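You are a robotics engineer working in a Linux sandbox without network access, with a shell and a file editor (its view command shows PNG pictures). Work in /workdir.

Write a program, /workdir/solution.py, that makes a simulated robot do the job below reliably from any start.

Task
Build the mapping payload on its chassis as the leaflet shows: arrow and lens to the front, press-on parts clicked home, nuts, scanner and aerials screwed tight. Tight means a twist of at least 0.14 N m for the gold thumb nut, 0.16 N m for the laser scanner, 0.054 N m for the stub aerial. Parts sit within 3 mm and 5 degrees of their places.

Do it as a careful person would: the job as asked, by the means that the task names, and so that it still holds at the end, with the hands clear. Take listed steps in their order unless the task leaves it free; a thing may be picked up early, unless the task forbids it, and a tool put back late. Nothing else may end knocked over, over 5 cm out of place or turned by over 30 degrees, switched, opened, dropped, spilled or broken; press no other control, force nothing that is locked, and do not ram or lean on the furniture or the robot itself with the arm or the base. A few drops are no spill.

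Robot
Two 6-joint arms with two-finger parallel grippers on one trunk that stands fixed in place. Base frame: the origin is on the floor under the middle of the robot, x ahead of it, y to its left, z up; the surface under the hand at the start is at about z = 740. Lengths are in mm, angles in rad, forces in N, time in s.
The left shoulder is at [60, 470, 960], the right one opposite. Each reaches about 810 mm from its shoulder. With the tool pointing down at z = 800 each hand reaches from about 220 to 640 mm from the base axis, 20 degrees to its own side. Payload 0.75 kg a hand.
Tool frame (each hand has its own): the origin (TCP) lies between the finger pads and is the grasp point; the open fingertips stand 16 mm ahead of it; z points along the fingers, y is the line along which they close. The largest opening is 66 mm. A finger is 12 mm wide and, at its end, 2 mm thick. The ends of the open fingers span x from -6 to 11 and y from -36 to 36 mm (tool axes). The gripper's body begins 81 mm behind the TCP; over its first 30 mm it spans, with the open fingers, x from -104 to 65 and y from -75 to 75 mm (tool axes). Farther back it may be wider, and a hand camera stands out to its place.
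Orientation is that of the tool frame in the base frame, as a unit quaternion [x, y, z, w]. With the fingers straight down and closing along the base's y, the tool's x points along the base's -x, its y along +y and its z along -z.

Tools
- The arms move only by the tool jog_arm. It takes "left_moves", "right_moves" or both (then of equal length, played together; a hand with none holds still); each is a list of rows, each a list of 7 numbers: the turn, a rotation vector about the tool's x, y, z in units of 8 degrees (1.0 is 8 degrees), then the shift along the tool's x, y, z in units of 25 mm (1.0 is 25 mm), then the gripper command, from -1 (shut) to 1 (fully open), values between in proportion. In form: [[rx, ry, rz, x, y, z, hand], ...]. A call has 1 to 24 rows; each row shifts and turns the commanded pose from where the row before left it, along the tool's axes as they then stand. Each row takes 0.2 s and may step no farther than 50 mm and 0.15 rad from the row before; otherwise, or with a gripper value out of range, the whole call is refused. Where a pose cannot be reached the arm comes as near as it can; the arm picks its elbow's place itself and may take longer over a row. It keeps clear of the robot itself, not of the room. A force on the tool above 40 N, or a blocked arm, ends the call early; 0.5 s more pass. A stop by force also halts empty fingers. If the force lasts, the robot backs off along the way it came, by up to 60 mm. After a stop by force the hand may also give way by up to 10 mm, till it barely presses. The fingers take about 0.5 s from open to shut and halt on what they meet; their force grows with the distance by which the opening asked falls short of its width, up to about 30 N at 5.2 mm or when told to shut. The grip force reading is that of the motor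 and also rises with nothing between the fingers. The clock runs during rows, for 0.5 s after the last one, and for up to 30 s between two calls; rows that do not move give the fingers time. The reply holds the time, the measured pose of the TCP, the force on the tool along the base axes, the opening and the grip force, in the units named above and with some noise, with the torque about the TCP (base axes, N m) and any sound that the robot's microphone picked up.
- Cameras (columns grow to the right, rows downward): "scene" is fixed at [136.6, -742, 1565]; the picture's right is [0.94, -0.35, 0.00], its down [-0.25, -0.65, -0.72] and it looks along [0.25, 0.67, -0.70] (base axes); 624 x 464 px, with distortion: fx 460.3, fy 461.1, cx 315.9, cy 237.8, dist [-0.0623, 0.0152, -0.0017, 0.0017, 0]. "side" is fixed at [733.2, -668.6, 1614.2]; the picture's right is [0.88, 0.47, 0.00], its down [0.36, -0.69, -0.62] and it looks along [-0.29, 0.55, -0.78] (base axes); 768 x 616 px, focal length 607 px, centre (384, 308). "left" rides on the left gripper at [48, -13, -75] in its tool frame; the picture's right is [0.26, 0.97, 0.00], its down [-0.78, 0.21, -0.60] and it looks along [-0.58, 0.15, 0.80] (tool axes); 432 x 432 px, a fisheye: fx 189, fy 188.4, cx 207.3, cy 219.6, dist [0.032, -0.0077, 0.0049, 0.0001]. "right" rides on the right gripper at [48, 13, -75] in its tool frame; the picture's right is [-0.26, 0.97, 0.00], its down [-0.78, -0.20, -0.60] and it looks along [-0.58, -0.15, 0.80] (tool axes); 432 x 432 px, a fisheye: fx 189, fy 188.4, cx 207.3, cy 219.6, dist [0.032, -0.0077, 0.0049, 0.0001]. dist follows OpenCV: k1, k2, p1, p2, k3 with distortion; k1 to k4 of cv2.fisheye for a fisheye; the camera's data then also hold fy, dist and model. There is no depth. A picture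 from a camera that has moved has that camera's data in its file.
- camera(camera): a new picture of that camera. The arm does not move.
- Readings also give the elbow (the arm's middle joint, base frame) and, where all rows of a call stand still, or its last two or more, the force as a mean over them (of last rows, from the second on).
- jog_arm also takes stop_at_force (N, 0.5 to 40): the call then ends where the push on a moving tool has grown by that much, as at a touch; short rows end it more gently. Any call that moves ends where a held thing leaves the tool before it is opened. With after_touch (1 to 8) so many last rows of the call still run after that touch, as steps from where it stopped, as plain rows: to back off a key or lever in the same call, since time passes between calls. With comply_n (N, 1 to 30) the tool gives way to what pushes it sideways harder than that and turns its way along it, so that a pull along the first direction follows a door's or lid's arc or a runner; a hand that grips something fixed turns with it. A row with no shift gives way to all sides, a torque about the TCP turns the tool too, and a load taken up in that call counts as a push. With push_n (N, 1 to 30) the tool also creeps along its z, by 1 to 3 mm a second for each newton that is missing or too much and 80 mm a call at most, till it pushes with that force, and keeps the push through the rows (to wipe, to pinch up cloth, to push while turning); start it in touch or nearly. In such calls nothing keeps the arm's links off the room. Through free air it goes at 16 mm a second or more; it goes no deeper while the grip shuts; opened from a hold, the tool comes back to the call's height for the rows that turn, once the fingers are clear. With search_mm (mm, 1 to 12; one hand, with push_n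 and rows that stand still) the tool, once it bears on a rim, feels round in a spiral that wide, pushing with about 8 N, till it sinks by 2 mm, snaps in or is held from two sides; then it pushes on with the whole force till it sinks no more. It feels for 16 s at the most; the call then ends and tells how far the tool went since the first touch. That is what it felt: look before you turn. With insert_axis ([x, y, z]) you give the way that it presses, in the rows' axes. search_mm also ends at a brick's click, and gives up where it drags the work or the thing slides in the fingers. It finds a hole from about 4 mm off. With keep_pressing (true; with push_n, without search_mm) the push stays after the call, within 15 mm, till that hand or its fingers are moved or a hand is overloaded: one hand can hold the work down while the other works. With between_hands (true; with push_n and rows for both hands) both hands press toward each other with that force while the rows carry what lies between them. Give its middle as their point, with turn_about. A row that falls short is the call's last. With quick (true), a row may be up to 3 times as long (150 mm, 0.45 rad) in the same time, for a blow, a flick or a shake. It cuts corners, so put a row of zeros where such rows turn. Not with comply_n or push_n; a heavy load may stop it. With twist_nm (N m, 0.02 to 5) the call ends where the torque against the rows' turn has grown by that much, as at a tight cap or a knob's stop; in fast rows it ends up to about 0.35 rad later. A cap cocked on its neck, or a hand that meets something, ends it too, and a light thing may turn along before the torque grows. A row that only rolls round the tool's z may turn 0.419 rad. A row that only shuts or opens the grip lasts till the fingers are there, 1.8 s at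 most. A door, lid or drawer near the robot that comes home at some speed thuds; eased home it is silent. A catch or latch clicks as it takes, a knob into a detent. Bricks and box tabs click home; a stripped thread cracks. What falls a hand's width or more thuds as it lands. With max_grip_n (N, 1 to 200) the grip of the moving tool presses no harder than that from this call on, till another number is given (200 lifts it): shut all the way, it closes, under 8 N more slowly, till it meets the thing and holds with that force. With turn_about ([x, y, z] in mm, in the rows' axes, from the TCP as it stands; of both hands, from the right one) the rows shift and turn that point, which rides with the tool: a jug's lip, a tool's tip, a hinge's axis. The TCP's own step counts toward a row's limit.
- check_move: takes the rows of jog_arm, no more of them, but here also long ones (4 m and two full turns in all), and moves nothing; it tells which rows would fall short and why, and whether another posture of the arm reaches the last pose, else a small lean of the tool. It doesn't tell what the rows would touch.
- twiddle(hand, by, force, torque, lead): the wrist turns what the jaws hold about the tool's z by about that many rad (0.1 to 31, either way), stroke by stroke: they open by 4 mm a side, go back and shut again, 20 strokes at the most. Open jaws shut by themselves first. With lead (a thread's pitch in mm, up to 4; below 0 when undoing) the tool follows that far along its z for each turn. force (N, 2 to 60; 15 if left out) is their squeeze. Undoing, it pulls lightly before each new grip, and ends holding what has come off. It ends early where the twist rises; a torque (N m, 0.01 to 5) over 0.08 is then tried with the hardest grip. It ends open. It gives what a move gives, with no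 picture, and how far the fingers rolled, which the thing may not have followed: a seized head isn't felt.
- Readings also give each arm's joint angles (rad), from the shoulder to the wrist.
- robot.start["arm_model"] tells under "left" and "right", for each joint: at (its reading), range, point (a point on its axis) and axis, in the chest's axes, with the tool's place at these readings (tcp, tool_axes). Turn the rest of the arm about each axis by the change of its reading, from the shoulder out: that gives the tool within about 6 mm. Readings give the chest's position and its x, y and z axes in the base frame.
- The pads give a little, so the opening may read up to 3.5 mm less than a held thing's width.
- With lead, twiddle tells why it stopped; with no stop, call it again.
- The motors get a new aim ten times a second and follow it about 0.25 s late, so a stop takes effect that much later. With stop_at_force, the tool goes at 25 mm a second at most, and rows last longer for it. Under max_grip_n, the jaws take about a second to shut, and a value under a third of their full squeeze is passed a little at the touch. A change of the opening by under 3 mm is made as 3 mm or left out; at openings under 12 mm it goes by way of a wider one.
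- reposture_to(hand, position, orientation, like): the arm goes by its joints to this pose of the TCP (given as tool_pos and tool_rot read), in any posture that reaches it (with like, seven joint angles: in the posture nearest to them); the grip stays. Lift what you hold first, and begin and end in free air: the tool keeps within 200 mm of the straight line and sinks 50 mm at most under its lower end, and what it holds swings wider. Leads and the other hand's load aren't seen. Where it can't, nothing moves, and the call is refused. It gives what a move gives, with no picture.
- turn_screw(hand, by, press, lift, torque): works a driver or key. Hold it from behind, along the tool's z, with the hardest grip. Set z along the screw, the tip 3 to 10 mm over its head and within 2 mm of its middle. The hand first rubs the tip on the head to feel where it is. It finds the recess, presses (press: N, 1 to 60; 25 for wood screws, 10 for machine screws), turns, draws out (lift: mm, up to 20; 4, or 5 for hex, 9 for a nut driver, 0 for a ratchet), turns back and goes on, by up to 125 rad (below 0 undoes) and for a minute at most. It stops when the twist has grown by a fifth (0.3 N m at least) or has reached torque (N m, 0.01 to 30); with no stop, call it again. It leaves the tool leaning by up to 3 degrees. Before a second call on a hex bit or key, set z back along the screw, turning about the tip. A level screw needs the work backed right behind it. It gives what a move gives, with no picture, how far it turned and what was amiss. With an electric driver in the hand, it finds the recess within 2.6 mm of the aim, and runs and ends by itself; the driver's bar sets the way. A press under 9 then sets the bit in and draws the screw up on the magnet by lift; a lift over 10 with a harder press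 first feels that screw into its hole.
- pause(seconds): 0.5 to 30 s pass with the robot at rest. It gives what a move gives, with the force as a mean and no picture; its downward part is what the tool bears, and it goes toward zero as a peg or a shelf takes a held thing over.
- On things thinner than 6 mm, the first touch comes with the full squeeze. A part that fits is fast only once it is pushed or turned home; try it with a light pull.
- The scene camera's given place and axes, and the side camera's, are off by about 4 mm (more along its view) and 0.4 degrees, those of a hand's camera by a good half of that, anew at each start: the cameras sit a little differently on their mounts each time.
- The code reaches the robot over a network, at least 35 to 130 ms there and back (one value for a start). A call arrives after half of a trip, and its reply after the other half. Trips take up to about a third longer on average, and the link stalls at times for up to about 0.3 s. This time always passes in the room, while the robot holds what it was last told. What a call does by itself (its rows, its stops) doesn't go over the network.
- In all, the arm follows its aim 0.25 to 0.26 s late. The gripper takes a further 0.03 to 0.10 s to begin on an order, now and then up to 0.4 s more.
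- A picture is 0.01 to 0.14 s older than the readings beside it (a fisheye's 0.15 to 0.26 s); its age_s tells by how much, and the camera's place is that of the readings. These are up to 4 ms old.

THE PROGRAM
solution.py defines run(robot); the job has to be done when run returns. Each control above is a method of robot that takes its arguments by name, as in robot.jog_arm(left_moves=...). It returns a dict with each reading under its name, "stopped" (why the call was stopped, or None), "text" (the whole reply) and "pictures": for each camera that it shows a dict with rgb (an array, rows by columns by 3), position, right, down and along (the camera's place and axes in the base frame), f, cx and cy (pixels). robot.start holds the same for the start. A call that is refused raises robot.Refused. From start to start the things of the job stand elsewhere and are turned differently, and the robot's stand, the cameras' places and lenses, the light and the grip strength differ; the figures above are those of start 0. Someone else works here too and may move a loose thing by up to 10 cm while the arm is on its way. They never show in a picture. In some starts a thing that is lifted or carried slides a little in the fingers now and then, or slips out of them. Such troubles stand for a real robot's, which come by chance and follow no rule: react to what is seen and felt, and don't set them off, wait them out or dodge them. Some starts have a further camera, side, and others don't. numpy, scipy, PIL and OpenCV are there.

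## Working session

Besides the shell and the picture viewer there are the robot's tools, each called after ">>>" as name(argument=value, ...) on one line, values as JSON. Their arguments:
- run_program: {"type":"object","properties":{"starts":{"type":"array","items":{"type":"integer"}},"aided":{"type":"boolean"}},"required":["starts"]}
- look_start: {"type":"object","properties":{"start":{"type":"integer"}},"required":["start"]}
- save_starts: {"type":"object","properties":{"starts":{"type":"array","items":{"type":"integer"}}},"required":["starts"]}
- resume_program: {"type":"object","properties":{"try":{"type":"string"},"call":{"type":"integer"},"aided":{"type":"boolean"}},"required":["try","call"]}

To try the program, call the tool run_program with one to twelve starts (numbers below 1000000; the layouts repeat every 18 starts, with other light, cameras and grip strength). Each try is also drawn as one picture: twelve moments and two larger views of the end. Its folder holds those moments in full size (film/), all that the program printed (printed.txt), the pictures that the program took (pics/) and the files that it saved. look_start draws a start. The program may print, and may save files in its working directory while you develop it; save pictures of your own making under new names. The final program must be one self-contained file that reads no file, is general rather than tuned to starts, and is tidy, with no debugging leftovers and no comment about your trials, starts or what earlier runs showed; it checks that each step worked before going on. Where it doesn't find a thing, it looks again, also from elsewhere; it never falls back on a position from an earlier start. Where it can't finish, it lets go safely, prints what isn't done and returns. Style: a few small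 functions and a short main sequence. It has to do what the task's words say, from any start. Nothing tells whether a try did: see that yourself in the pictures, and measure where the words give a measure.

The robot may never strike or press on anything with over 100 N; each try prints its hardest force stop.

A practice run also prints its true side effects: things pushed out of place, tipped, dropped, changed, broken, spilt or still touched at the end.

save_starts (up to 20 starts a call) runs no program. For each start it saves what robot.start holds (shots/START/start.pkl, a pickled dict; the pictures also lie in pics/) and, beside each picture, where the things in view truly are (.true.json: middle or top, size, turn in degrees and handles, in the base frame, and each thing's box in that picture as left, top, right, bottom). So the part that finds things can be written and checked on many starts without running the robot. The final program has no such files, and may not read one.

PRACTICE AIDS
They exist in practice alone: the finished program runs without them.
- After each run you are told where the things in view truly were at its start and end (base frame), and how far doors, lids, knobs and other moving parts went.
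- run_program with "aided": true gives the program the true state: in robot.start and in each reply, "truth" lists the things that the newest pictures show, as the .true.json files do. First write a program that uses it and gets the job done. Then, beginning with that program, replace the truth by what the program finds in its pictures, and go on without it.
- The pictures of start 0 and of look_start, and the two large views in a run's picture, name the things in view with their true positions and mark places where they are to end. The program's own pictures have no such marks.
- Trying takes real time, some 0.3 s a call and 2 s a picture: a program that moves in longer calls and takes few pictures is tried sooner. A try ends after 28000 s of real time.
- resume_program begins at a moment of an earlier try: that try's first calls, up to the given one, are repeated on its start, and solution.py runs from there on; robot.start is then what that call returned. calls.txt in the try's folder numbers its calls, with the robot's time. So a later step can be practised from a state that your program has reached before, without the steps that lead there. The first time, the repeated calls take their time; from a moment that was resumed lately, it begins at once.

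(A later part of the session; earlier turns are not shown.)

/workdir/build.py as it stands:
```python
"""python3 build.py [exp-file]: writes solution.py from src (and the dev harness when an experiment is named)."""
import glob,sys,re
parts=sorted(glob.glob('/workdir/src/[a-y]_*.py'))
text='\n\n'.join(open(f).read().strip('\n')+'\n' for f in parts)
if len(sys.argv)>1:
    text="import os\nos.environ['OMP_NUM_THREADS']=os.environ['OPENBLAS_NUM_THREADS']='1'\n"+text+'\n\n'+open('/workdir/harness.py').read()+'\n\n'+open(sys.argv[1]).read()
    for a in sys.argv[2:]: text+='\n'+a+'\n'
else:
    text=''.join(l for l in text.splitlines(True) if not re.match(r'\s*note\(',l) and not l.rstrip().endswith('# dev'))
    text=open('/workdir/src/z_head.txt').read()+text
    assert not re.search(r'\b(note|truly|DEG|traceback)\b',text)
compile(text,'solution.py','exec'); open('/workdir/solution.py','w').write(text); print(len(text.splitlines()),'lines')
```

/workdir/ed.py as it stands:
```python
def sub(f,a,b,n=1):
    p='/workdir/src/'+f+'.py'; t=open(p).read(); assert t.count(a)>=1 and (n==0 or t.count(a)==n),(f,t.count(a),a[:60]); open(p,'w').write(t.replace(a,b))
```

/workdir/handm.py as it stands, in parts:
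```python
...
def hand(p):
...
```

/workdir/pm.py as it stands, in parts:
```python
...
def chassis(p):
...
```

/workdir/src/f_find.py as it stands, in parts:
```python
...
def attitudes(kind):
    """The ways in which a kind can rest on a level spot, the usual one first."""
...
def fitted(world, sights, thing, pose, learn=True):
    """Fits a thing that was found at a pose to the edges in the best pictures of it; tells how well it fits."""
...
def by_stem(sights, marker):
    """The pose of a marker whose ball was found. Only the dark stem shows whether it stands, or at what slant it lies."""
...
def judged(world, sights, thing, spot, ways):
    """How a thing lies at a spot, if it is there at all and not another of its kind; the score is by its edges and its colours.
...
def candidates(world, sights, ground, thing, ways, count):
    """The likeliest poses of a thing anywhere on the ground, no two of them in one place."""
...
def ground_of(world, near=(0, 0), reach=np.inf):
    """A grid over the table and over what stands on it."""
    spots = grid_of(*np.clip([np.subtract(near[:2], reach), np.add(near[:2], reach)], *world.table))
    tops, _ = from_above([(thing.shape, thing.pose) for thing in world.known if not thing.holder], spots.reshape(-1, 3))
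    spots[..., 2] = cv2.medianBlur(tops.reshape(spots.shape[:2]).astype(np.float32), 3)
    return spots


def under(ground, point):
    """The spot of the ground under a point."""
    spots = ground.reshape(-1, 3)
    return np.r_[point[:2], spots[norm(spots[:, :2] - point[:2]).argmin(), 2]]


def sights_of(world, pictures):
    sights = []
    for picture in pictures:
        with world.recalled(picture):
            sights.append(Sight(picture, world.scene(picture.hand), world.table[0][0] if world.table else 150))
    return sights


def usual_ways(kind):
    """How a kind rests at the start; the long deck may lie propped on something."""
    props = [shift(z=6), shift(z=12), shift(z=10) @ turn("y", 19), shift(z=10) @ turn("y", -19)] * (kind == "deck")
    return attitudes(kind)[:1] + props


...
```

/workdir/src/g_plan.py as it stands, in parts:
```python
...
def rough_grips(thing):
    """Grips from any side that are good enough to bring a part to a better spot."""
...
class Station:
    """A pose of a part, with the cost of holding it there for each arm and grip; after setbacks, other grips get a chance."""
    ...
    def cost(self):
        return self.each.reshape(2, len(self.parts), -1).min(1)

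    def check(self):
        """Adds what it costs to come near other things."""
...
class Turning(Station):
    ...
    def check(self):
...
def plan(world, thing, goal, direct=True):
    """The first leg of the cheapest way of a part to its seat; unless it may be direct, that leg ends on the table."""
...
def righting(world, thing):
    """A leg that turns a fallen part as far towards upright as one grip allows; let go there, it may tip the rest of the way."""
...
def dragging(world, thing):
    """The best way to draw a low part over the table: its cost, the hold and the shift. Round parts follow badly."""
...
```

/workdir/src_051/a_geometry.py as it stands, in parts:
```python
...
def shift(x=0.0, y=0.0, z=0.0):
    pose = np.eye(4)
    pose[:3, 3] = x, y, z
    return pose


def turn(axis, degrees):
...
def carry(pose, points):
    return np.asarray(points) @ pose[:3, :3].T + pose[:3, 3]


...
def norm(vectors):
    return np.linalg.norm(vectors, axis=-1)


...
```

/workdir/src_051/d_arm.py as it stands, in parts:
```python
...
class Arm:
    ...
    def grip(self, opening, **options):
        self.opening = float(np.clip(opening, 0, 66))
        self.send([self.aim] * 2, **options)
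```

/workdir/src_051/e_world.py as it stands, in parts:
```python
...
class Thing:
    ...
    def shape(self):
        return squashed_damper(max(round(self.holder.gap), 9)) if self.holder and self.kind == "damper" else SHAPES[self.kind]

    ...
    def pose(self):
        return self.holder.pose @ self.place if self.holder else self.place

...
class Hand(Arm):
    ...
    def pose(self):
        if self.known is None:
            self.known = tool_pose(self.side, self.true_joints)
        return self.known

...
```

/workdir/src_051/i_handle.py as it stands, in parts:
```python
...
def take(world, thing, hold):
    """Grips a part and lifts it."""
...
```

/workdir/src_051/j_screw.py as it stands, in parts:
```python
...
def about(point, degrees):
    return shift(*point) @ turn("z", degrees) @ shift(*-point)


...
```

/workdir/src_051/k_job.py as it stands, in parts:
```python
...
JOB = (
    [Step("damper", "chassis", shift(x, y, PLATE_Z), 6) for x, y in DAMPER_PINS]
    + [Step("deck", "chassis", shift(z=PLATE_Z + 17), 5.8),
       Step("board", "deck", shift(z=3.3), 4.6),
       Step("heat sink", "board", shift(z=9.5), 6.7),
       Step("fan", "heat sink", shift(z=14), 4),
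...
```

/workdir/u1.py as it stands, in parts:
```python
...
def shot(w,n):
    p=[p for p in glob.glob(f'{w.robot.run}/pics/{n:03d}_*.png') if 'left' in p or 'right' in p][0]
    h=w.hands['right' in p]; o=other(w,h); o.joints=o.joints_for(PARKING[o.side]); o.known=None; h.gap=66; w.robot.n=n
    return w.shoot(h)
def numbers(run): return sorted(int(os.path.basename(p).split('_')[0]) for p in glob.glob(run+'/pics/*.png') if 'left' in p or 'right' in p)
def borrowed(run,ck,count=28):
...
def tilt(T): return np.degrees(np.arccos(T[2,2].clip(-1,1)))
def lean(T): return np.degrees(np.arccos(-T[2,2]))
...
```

View /workdir/v/pp.png

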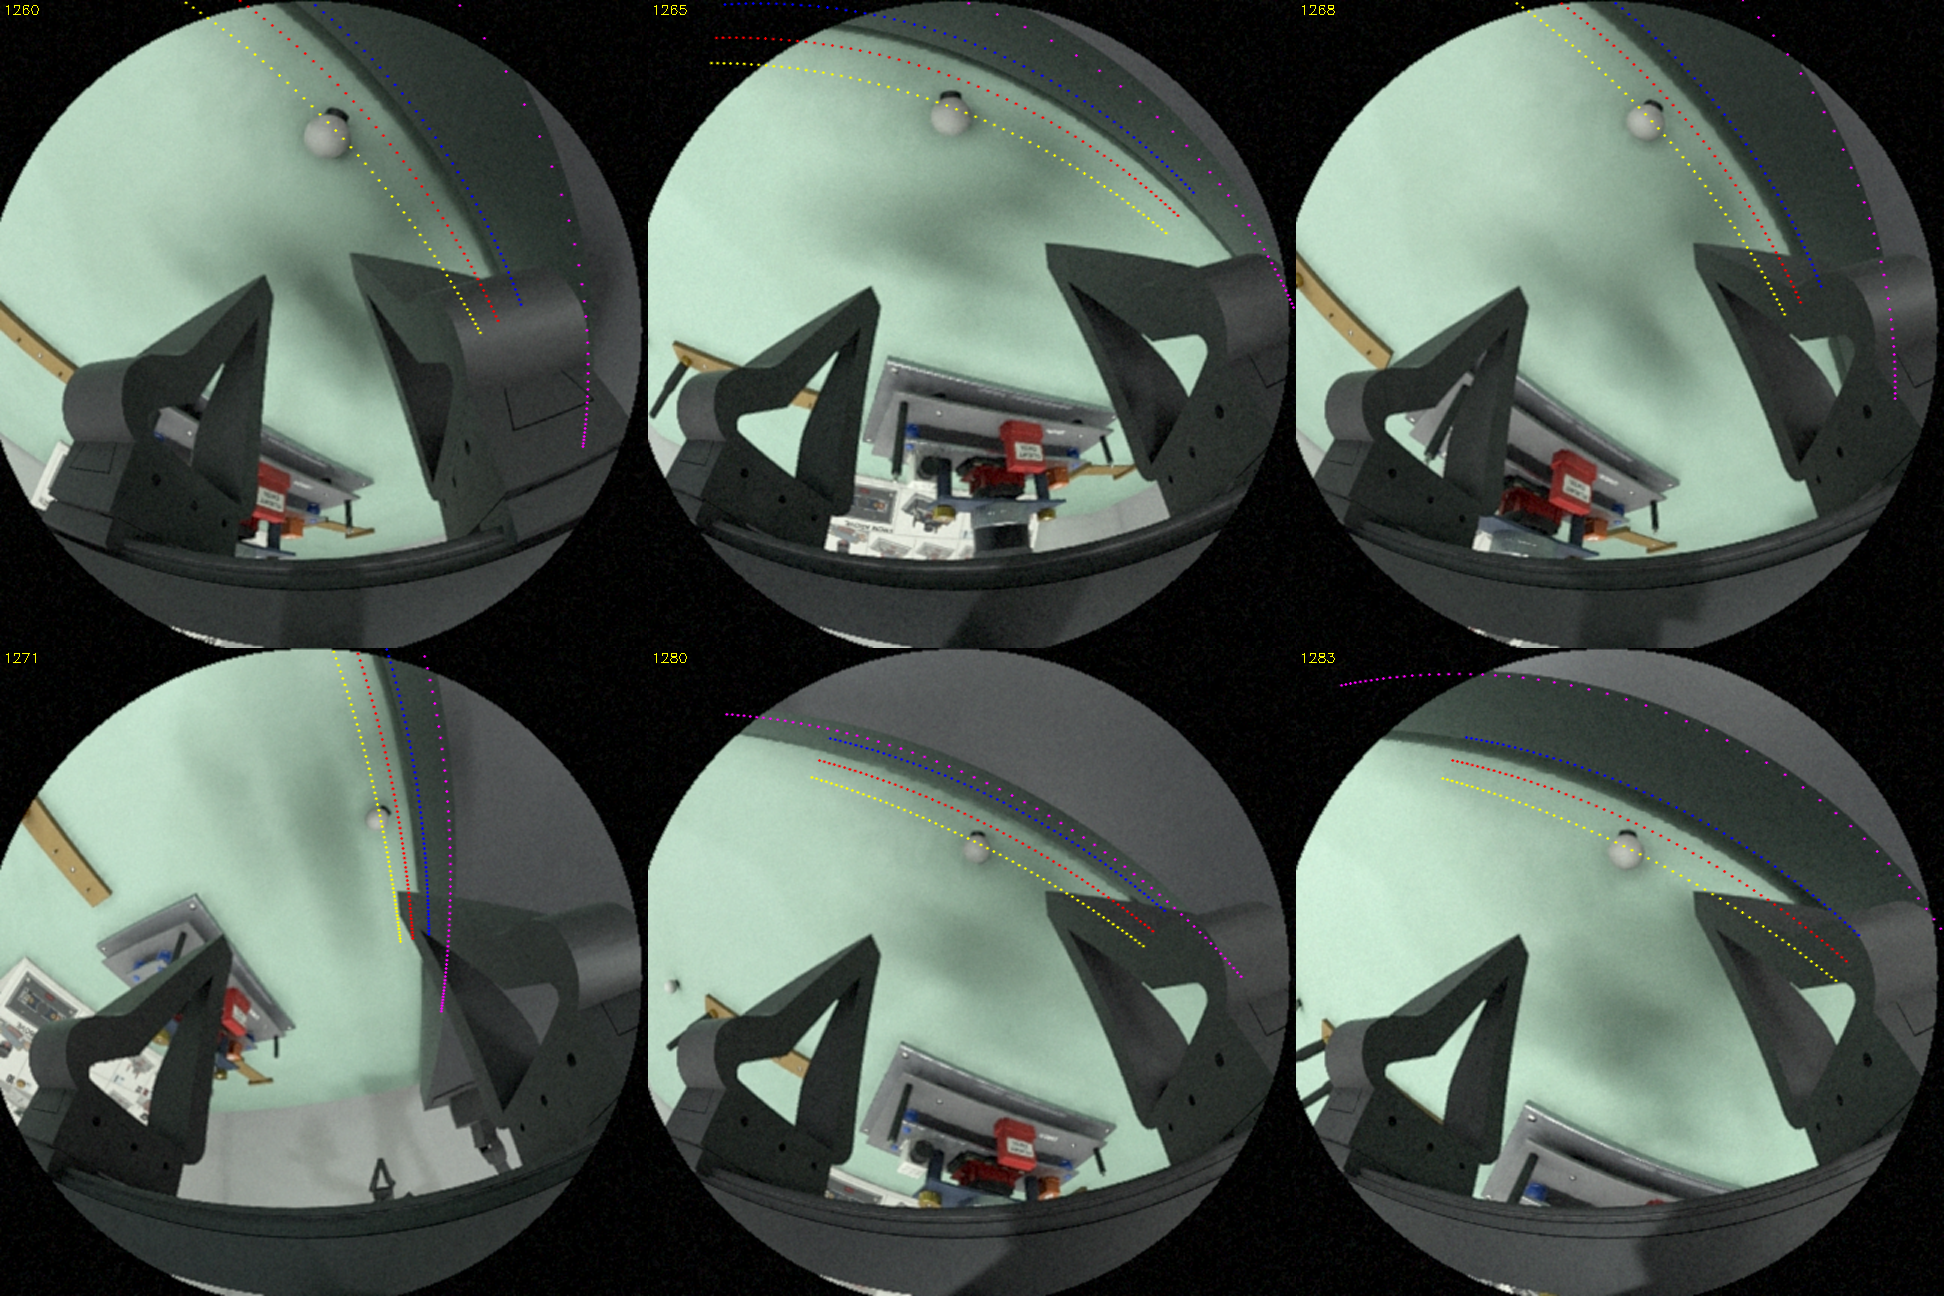

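```bash
cd /workdir && cat > fx2.py <<'EOF'
from ed import sub
sub('g_plan','np.maximum(x - 195, z - 850','np.maximum(x - np.where(fingers, 185, 195), z - 850')
EOF
python3 fx2.py && cat > u4.py <<'EOF'
from u1 import *
w=borrowed('runs/052_start420','runs/044_start96/ck_step15.pkl')
m=[t for t in w.things if t.kind=='marker']; x=m[0]
for t in m: t.lost=True
print([tilt(T) for T in attitudes('marker')])
for table in (w.table,((176,-600),(858,600))):
  w.table=table
  for ns in ((1280,1283),(1265,1268)):
    x.lost=True; sights=sights_of(w,[shot(w,n) for n in ns])
    f=candidates(w,sights,ground_of(w,np.array([210,-130,740.]),100),x,attitudes('marker'),1)[0]; fitted(w,sights,x,f.pose); fitted(w,sights,x,by_stem(sights,x))
    print(f.score,x.centre,x.pose[:3,2],w.table)
goal=Station(w,x,w.chassis.pose@JOB[16].seat,8).check(); P=shift(198,-152,740)@turn('y',78)@shift(z=-12); P=shift(z=740-carry(P,x.shape.points)[:,2].min())@P
def show(leg): return 'none' if not np.isfinite(leg.cost) else '%.1f %s lean %.0f>%.0f tilt>%.0f at %s'%(leg.cost,leg.take.hand.side,lean(leg.take.part@leg.take.grip.pose),lean(leg.put.part@leg.put.grip.pose),tilt(leg.put.part),leg.put.part[:3,3])
for dx in (0,15,30):
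  for yaw in (0,90,180):
    x.place=shift(dx)@about(carry(P,x.shape.centre),yaw)@P; t=time.time()
    print(dx,yaw,'start',Station(w,x,x.pose,9,rough_grips(x)).check().cost.min().round(1),'| right',show(righting(w,x)),'| plan',show(plan(w,x,goal)),'| drag',dragging(w,x)[::2],round(time.time()-t))
EOF
python3 u4.py
```

```text
0.64 0.62 0.65 0.63 0.55 0.62 0.62 0.63 0.59 0.00 0.62 0.61 0.63 0.62 0.65 0.66 0.61 0.63 0.64 0.62 0.58 0.64 0.62 0.00 0.63 0.63 0.63 0.60 
[np.float64(0.0), np.float64(66.02897870496962), np.float64(159.7707962704171)]
0.6081922719929906 [ 199.64 -151.9   750.54] [-0. -0.  1.] ((np.float64(198.0), np.float64(-600.0)), (np.float64(858.0), np.float64(600.0)))
0.6504716651590201 [ 199.49 -153.28  750.33] [ 0. -0.  1.] ((np.float64(198.0), np.float64(-600.0)), (np.float64(858.0), np.float64(600.0)))
0.864869485086853 [ 199.63 -151.89  750.5 ] [-0. -0.  1.] ((176, -600), (858, 600))
0.870222036598187 [ 199.51 -153.27  750.34] [ 0. -0.  1.] ((176, -600), (858, 600))
0 0 start 0.7 | right 1.4 right lean 40>38 tilt>1 at [ 519.95 -440.08  740.04] | plan 1.1 right lean 28>50 tilt>0 at [ 395.63 -115.9   829.76] | drag (np.float64(32.24319737604595), array([51.96, 30.  ,  0.  ])) 2
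0 90 start 0.7 | right 12.2 right lean 20>20 tilt>78 at [ 294.89 -128.86  746.47] | plan 6.4 right lean 20>20 tilt>78 at [ 525.11 -431.14  746.47] | drag (np.float64(56.67998370600673), array([51.96, 30.  ,  0.  ])) 3
0 180 start 0.6 | right 11.3 right lean 30>40 tilt>68 at [ 515.15 -448.4   744.55] | plan 6.2 right lean 20>20 tilt>78 at [ 520.   -429.77  746.47] | drag (np.float64(56.40124645627765), array([51.96, 30.  ,  0.  ])) 2
15 0 start 0.2 | right 1.0 right lean 40>38 tilt>1 at [ 519.95 -440.08  740.04] | plan 0.9 right lean 33>45 tilt>0 at [ 395.63 -115.9   829.76] | drag (np.float64(31.880492215189275), array([60.,  0.,  0.])) 2
15 90 start 0.3 | right 10.4 right lean 45>25 tilt>49 at [306.89 -56.26 743.35] | plan 5.9 right lean 15>15 tilt>78 at [ 525.11 -431.14  746.47] | drag (np.float64(32.854984683368286), array([60.,  0.,  0.])) 3
15 180 start 0.2 | right 10.6 right lean 15>25 tilt>68 at [304.85 -68.4  744.55] | plan 5.7 right lean 15>15 tilt>78 at [ 520.   -429.77  746.47] | drag (np.float64(56.27298069069259), array([30.  , 51.96,  0.  ])) 3
30 0 start 0.2 | right 0.9 right lean 40>38 tilt>1 at [ 519.95 -440.08  740.04] | plan 0.9 right lean 33>45 tilt>0 at [ 395.63 -115.9   829.76] | drag (np.float64(31.633601209071912), array([60.,  0.,  0.])) 2
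30 90 start 0.2 | right 10.2 right lean 45>30 tilt>39 at [ 305.66 -116.65  742.79] | plan 5.7 right lean 10>10 tilt>78 at [ 525.11 -431.14  746.47] | drag (np.float64(31.725963723608416), array([51.96, 30.  ,  0.  ])) 3
30 180 start 0.2 | right 10.5 right lean 10>20 tilt>68 at [ 308.4  -124.85  744.55] | plan 5.6 right lean 10>10 tilt>78 at [ 520.   -429.77  746.47] | drag (np.float64(55.94249775078767), array([51.96, 30.  ,  0.  ])) 3
```

```bash
cd /workdir && ls runs/*/ck_survey.pkl | tail -8; (timeout 200 python3 sv2.py 049_start306 049_start318 > /tmp/a.txt 2>&1 &) ; timeout 200 python3 sv2.py 049_start319 049_start321 2>&1 | tail; sleep 5; cat /tmp/a.txt; python3 build.py && wc -l solution.py && diff sol_051.py solution.py; python3 -m pyflakes solution.py 2>&1 | head
```

```text
runs/032_start24/ck_survey.pkl
runs/032_start25/ck_survey.pkl
runs/032_start30/ck_survey.pkl
runs/032_start32/ck_survey.pkl
runs/032_start33/ck_survey.pkl
runs/032_start35/ck_survey.pkl
runs/032_start41/ck_survey.pkl
runs/032_start46/ck_survey.pkl
319 L13 32s leaf [ 680 -118]-7
321 L15 34s leaf [665 -12]1
306 L0 34s leaf [753 -11]-3
318 L12 35s leaf [750 -60]5
2465 lines
2465 solution.py
1055a1056,1057
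> SURER = {"marker": 0.62, "aerial": 0.5}  # Plain white and plain black have many look-alikes.
> ROLLING = ("marker", "aerial")
1172a1175,1179
> def may_rest(kind, height):
>     """Whether a kind can lie on ground of some height; what rolls does not stay on top of the payload."""
>     return height < (TABLE_Z + PLATE_Z + 15 if kind in ROLLING else np.inf)
> 
> 
1191a1199
>     peaks &= may_rest(kind, ground[..., 2])
1260c1268
<     for find in best([judged(world, sights, thing, spot, ways) for spot in spots], len(spots)):
---
>     for find in best([judged(world, sights, thing, spot, ways) for spot in spots if may_rest(thing.kind, spot[2])], len(spots)):
1445c1453
<     off_body = np.maximum(x - 195, z - 850 - 300 * (np.abs(tools[:, 1, 3:]) > 330))
---
>     off_body = np.maximum(x - np.where(fingers, 185, 195), z - 850 - 300 * (np.abs(tools[:, 1, 3:]) > 330))
1560,1561c1568,1569
<     """A few open spots of the table: good for the left arm, for the right one, and for both."""
<     spots = np.array(list(itertools.product(range(240, 601, 20), range(-440, 441, 20))), float)
---
>     """A few open spots of the table: good for the left arm, for the right one, and for both. What rolls is kept off the robot."""
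>     spots = np.array(list(itertools.product(range(300 if thing.kind in ROLLING else 240, 601, 20), range(-440, 441, 20))), float)
1877c1885
<     if find.score > (0.62 if thing.kind == "marker" else SURE):
---
>     if find.score > SURER.get(thing.kind, SURE):
1885,1886c1893,1895
<     """Looks for a lost part round where it was last seen, and then all over the table."""
<     last = np.r_[np.clip(thing.centre[:2], *world.table), TABLE_Z]
---
>     """Looks for a lost part round where it was last seen, and then all over the table; a tall one also as it looks when fallen."""
>     last, ways = np.r_[np.clip(thing.centre[:2], *world.table), TABLE_Z], usual_ways(thing.kind) + attitudes(thing.kind)[1:]
>     orders = [ways[first:] + ways[:first] for first in range(1 + (thing.kind == "aerial"))]
1889,1890c1898,1899
<         sights, ways = sights_of(world, pictures), usual_ways(thing.kind) + attitudes(thing.kind)[1:]
<         for find in candidates(world, sights, ground_of(world, last, reach), thing, ways, 1)[:2] if sights else ():
---
>         sights, ground = sights_of(world, pictures), ground_of(world, last, reach)
>         for find in best([find for order in orders if sights for find in candidates(world, sights, ground, thing, order, 1)], 2):
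python3.13: No module named pyflakes
```

```bash
cd /workdir && cp solution.py sol_053.py && rm -rf src_053 && cp -r src src_053 && grep -h "inspect aerial" runs/04[4-9]_*/notes.txt runs/050_*/notes.txt | awk '{for(i=1;i<=NF;i++) if($i=="aerial"){print $(i+1)}}' | sort -n | awk '{a[NR]=$1} END{print NR; for(i=1;i<=12;i++) printf "%s ",a[i]; print "... median",a[int(NR/2)]}'; grep -h "inspect aerial" runs/04[4-9]_*/notes.txt runs/050_*/notes.txt | head -3; for r in runs/04[4-9]_* runs/050_*; do [ -f $r/ck_step18.pkl ] && s=${r##*start} && echo -n "$r:L$((s%18)) "; done
```

```text
52
0.57 0.62 0.63 0.68 0.70 0.71 0.71 0.71 0.71 0.72 0.72 0.72 ... median 0.76
1641 2435s inspect aerial 0.81 TRUE [ 572 -301  787] d[8 6 1] yaw -90(2) tilt 0(0) foot 748
1867 2798s inspect aerial 0.79 TRUE [613  62 810] d[ -32 -410  -22] yaw 162(108) tilt 0(0) foot 771
1236 1826s inspect aerial 0.72 TRUE [ 472 -451  787] d[2 0 2] yaw -90(-2) tilt 0(0) foot 748
runs/044_start100:L10 runs/044_start101:L11 runs/044_start104:L14 runs/044_start106:L16 runs/044_start107:L17 runs/044_start110:L2 runs/044_start94:L4 runs/044_start95:L5 runs/044_start96:L6 runs/044_start97:L7 runs/044_start98:L8 runs/044_start99:L9 runs/048_start213:L15 runs/049_start306:L0 runs/049_start307:L1 runs/049_start308:L2 runs/049_start309:L3 runs/049_start310:L4 runs/049_start311:L5 runs/049_start313:L7 runs/049_start314:L8 runs/049_start317:L11 runs/049_start318:L12 runs/049_start319:L13 runs/049_start321:L15 
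```

```bash
cd /workdir && cat > u6.py <<'EOF'
from u1 import *
run,ck=sys.argv[1:3]
w=borrowed(run,ck)
a=[t for t in w.things if t.kind=='aerial']
for t in a: t.lost=True
A=attitudes('aerial'); ns=numbers(run)[-45:]
# pairs of open-handed close-ups: pictures three calls apart
for i,j in zip(ns,ns[1:]):
    if j-i not in (2,3,4): continue
    pics=[shot(w,n) for n in (i,j)]
    for k in (17,18):
        pose=w.chassis.pose@JOB[k].seat; d=[norm(p.pose[:3,3]-carry(pose,a[0].shape.centre)) for p in pics]
        if not all(140<x<265 for x in d): continue
        sights=sights_of(w,pics); spot=under(ground_of(w,pose[:3,3],60),pose[:3,3]); ways=[shift(*-spot)@pose]+usual_ways('aerial')+A[1:]
        f=judged(w,sights,a[0],spot,ways); print(run[-3:],(i,j),k,np.round(d),'%.2f'%f.score,None if f.pose is None else ((f.pose[:3,3]-pose[:3,3]).round(1),tilt(f.pose).round()),spot[2].round())
EOF
(python3 u6.py runs/051_start408 runs/049_start318/ck_step17.pkl > /tmp/a.txt 2>&1 &); python3 u6.py runs/052_start416 runs/049_start308/ck_step17.pkl; sleep 8; cat /tmp/a.txt
```

```text
0.62 0.64 0.65 0.61 0.55 0.60 0.60 0.66 0.62 0.00 0.64 0.62 0.66 0.62 0.64 0.64 0.59 0.65 0.64 0.61 0.60 0.64 0.56 0.00 0.51 0.62 0.64 0.60 
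416 (1542, 1544) 18 [175. 168.] 0.05 (array([20.9, 18.8,  0. ]), np.float64(0.0)) 770.0
416 (1641, 1644) 17 [142. 146.] 0.82 (array([ 3.5, -3.5,  0. ]), np.float64(0.0)) 770.0
416 (1641, 1644) 18 [232. 246.] 0.19 (array([-48.1, -12.6,   6.5]), np.float64(90.0)) 770.0
416 (1644, 1647) 17 [146. 147.] 0.78 (array([3.5, 0. , 0. ]), np.float64(0.0)) 770.0
416 (1644, 1647) 18 [246. 199.] 0.51 (array([-16.7,  14.6,   0. ]), np.float64(0.0)) 770.0
416 (1647, 1649) 18 [199. 181.] 0.03 (array([-12.5,  12.5,  -0. ]), np.float64(0.0)) 770.0
416 (1649, 1651) 18 [181. 174.] 0.46 (array([29.2,  1.7,  6.5]), np.float64(90.0)) 770.0
416 (1788, 1790) 17 [210. 206.] 0.37 (array([ 0. , 15.3,  0. ]), np.float64(0.0)) 770.0
0.62 0.65 0.64 0.62 0.56 0.63 0.61 0.58 0.61 0.33 0.60 0.66 0.59 0.64 0.64 0.66 0.62 0.62 0.62 0.62 0.61 0.55 0.69 0.73 0.65 0.65 0.61 0.59 
408 (1555, 1557) 18 [175. 166.] 0.04 (array([ 20.9, -20.9,   0. ]), np.float64(0.0)) 770.0
408 (1608, 1611) 17 [198. 153.] 0.78 (array([ 2.1, -4.2,  0. ]), np.float64(0.0)) 770.0
408 (1608, 1611) 18 [243. 252.] 0.33 (array([-9.1, 20.9, 77. ]), np.float64(180.0)) 770.0
408 (1611, 1614) 17 [153. 148.] 0.79 (array([2.1, 0. , 0. ]), np.float64(0.0)) 770.0
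408 (1611, 1614) 18 [252. 183.] 0.51 (array([ 9.1, 20.9,  0. ]), np.float64(0.0)) 770.0
408 (1614, 1616) 18 [183. 163.] 0.46 (array([ 9.1, 20.9,  0. ]), np.float64(0.0)) 770.0
408 (1684, 1687) 17 [144. 150.] 0.81 (array([ 2.1, -2.1,  0. ]), np.float64(0.0)) 770.0
408 (1684, 1687) 18 [224. 249.] 0.32 (array([-16.7,  20.9,  77. ]), np.float64(180.0)) 770.0
408 (1687, 1690) 17 [150. 147.] 0.80 (array([2.1, 0. , 0. ]), np.float64(0.0)) 770.0
408 (1687, 1690) 18 [249. 185.] 0.42 (array([ 7.7, 20.9,  0. ]), np.float64(0.0)) 770.0
408 (1690, 1692) 18 [185. 170.] 0.13 (array([20.9, 18.8,  0. ]), np.float64(0.0)) 770.0
408 (1692, 1696) 18 [170. 163.] 0.04 (array([20.9, 20.9,  0. ]), np.float64(0.0)) 770.0
408 (1798, 1800) 17 [233. 226.] 0.31 (array([-6.3, 25.8,  6.6]), np.float64(90.0)) 770.0
```

```bash
cd /workdir && python3 - <<'EOF'
from ed import sub
sub('f_find','"aerial": 0.5}','"aerial": 0.54}')
EOF
python3 build.py && cp solution.py sol_053.py && rm -rf src_053 && cp -r src src_053 && python3 -c "import solution; print('ok')" && grep -n "note(\|truly\|# dev\|open(" solution.py | head
```

```text
2465 lines
ok
```

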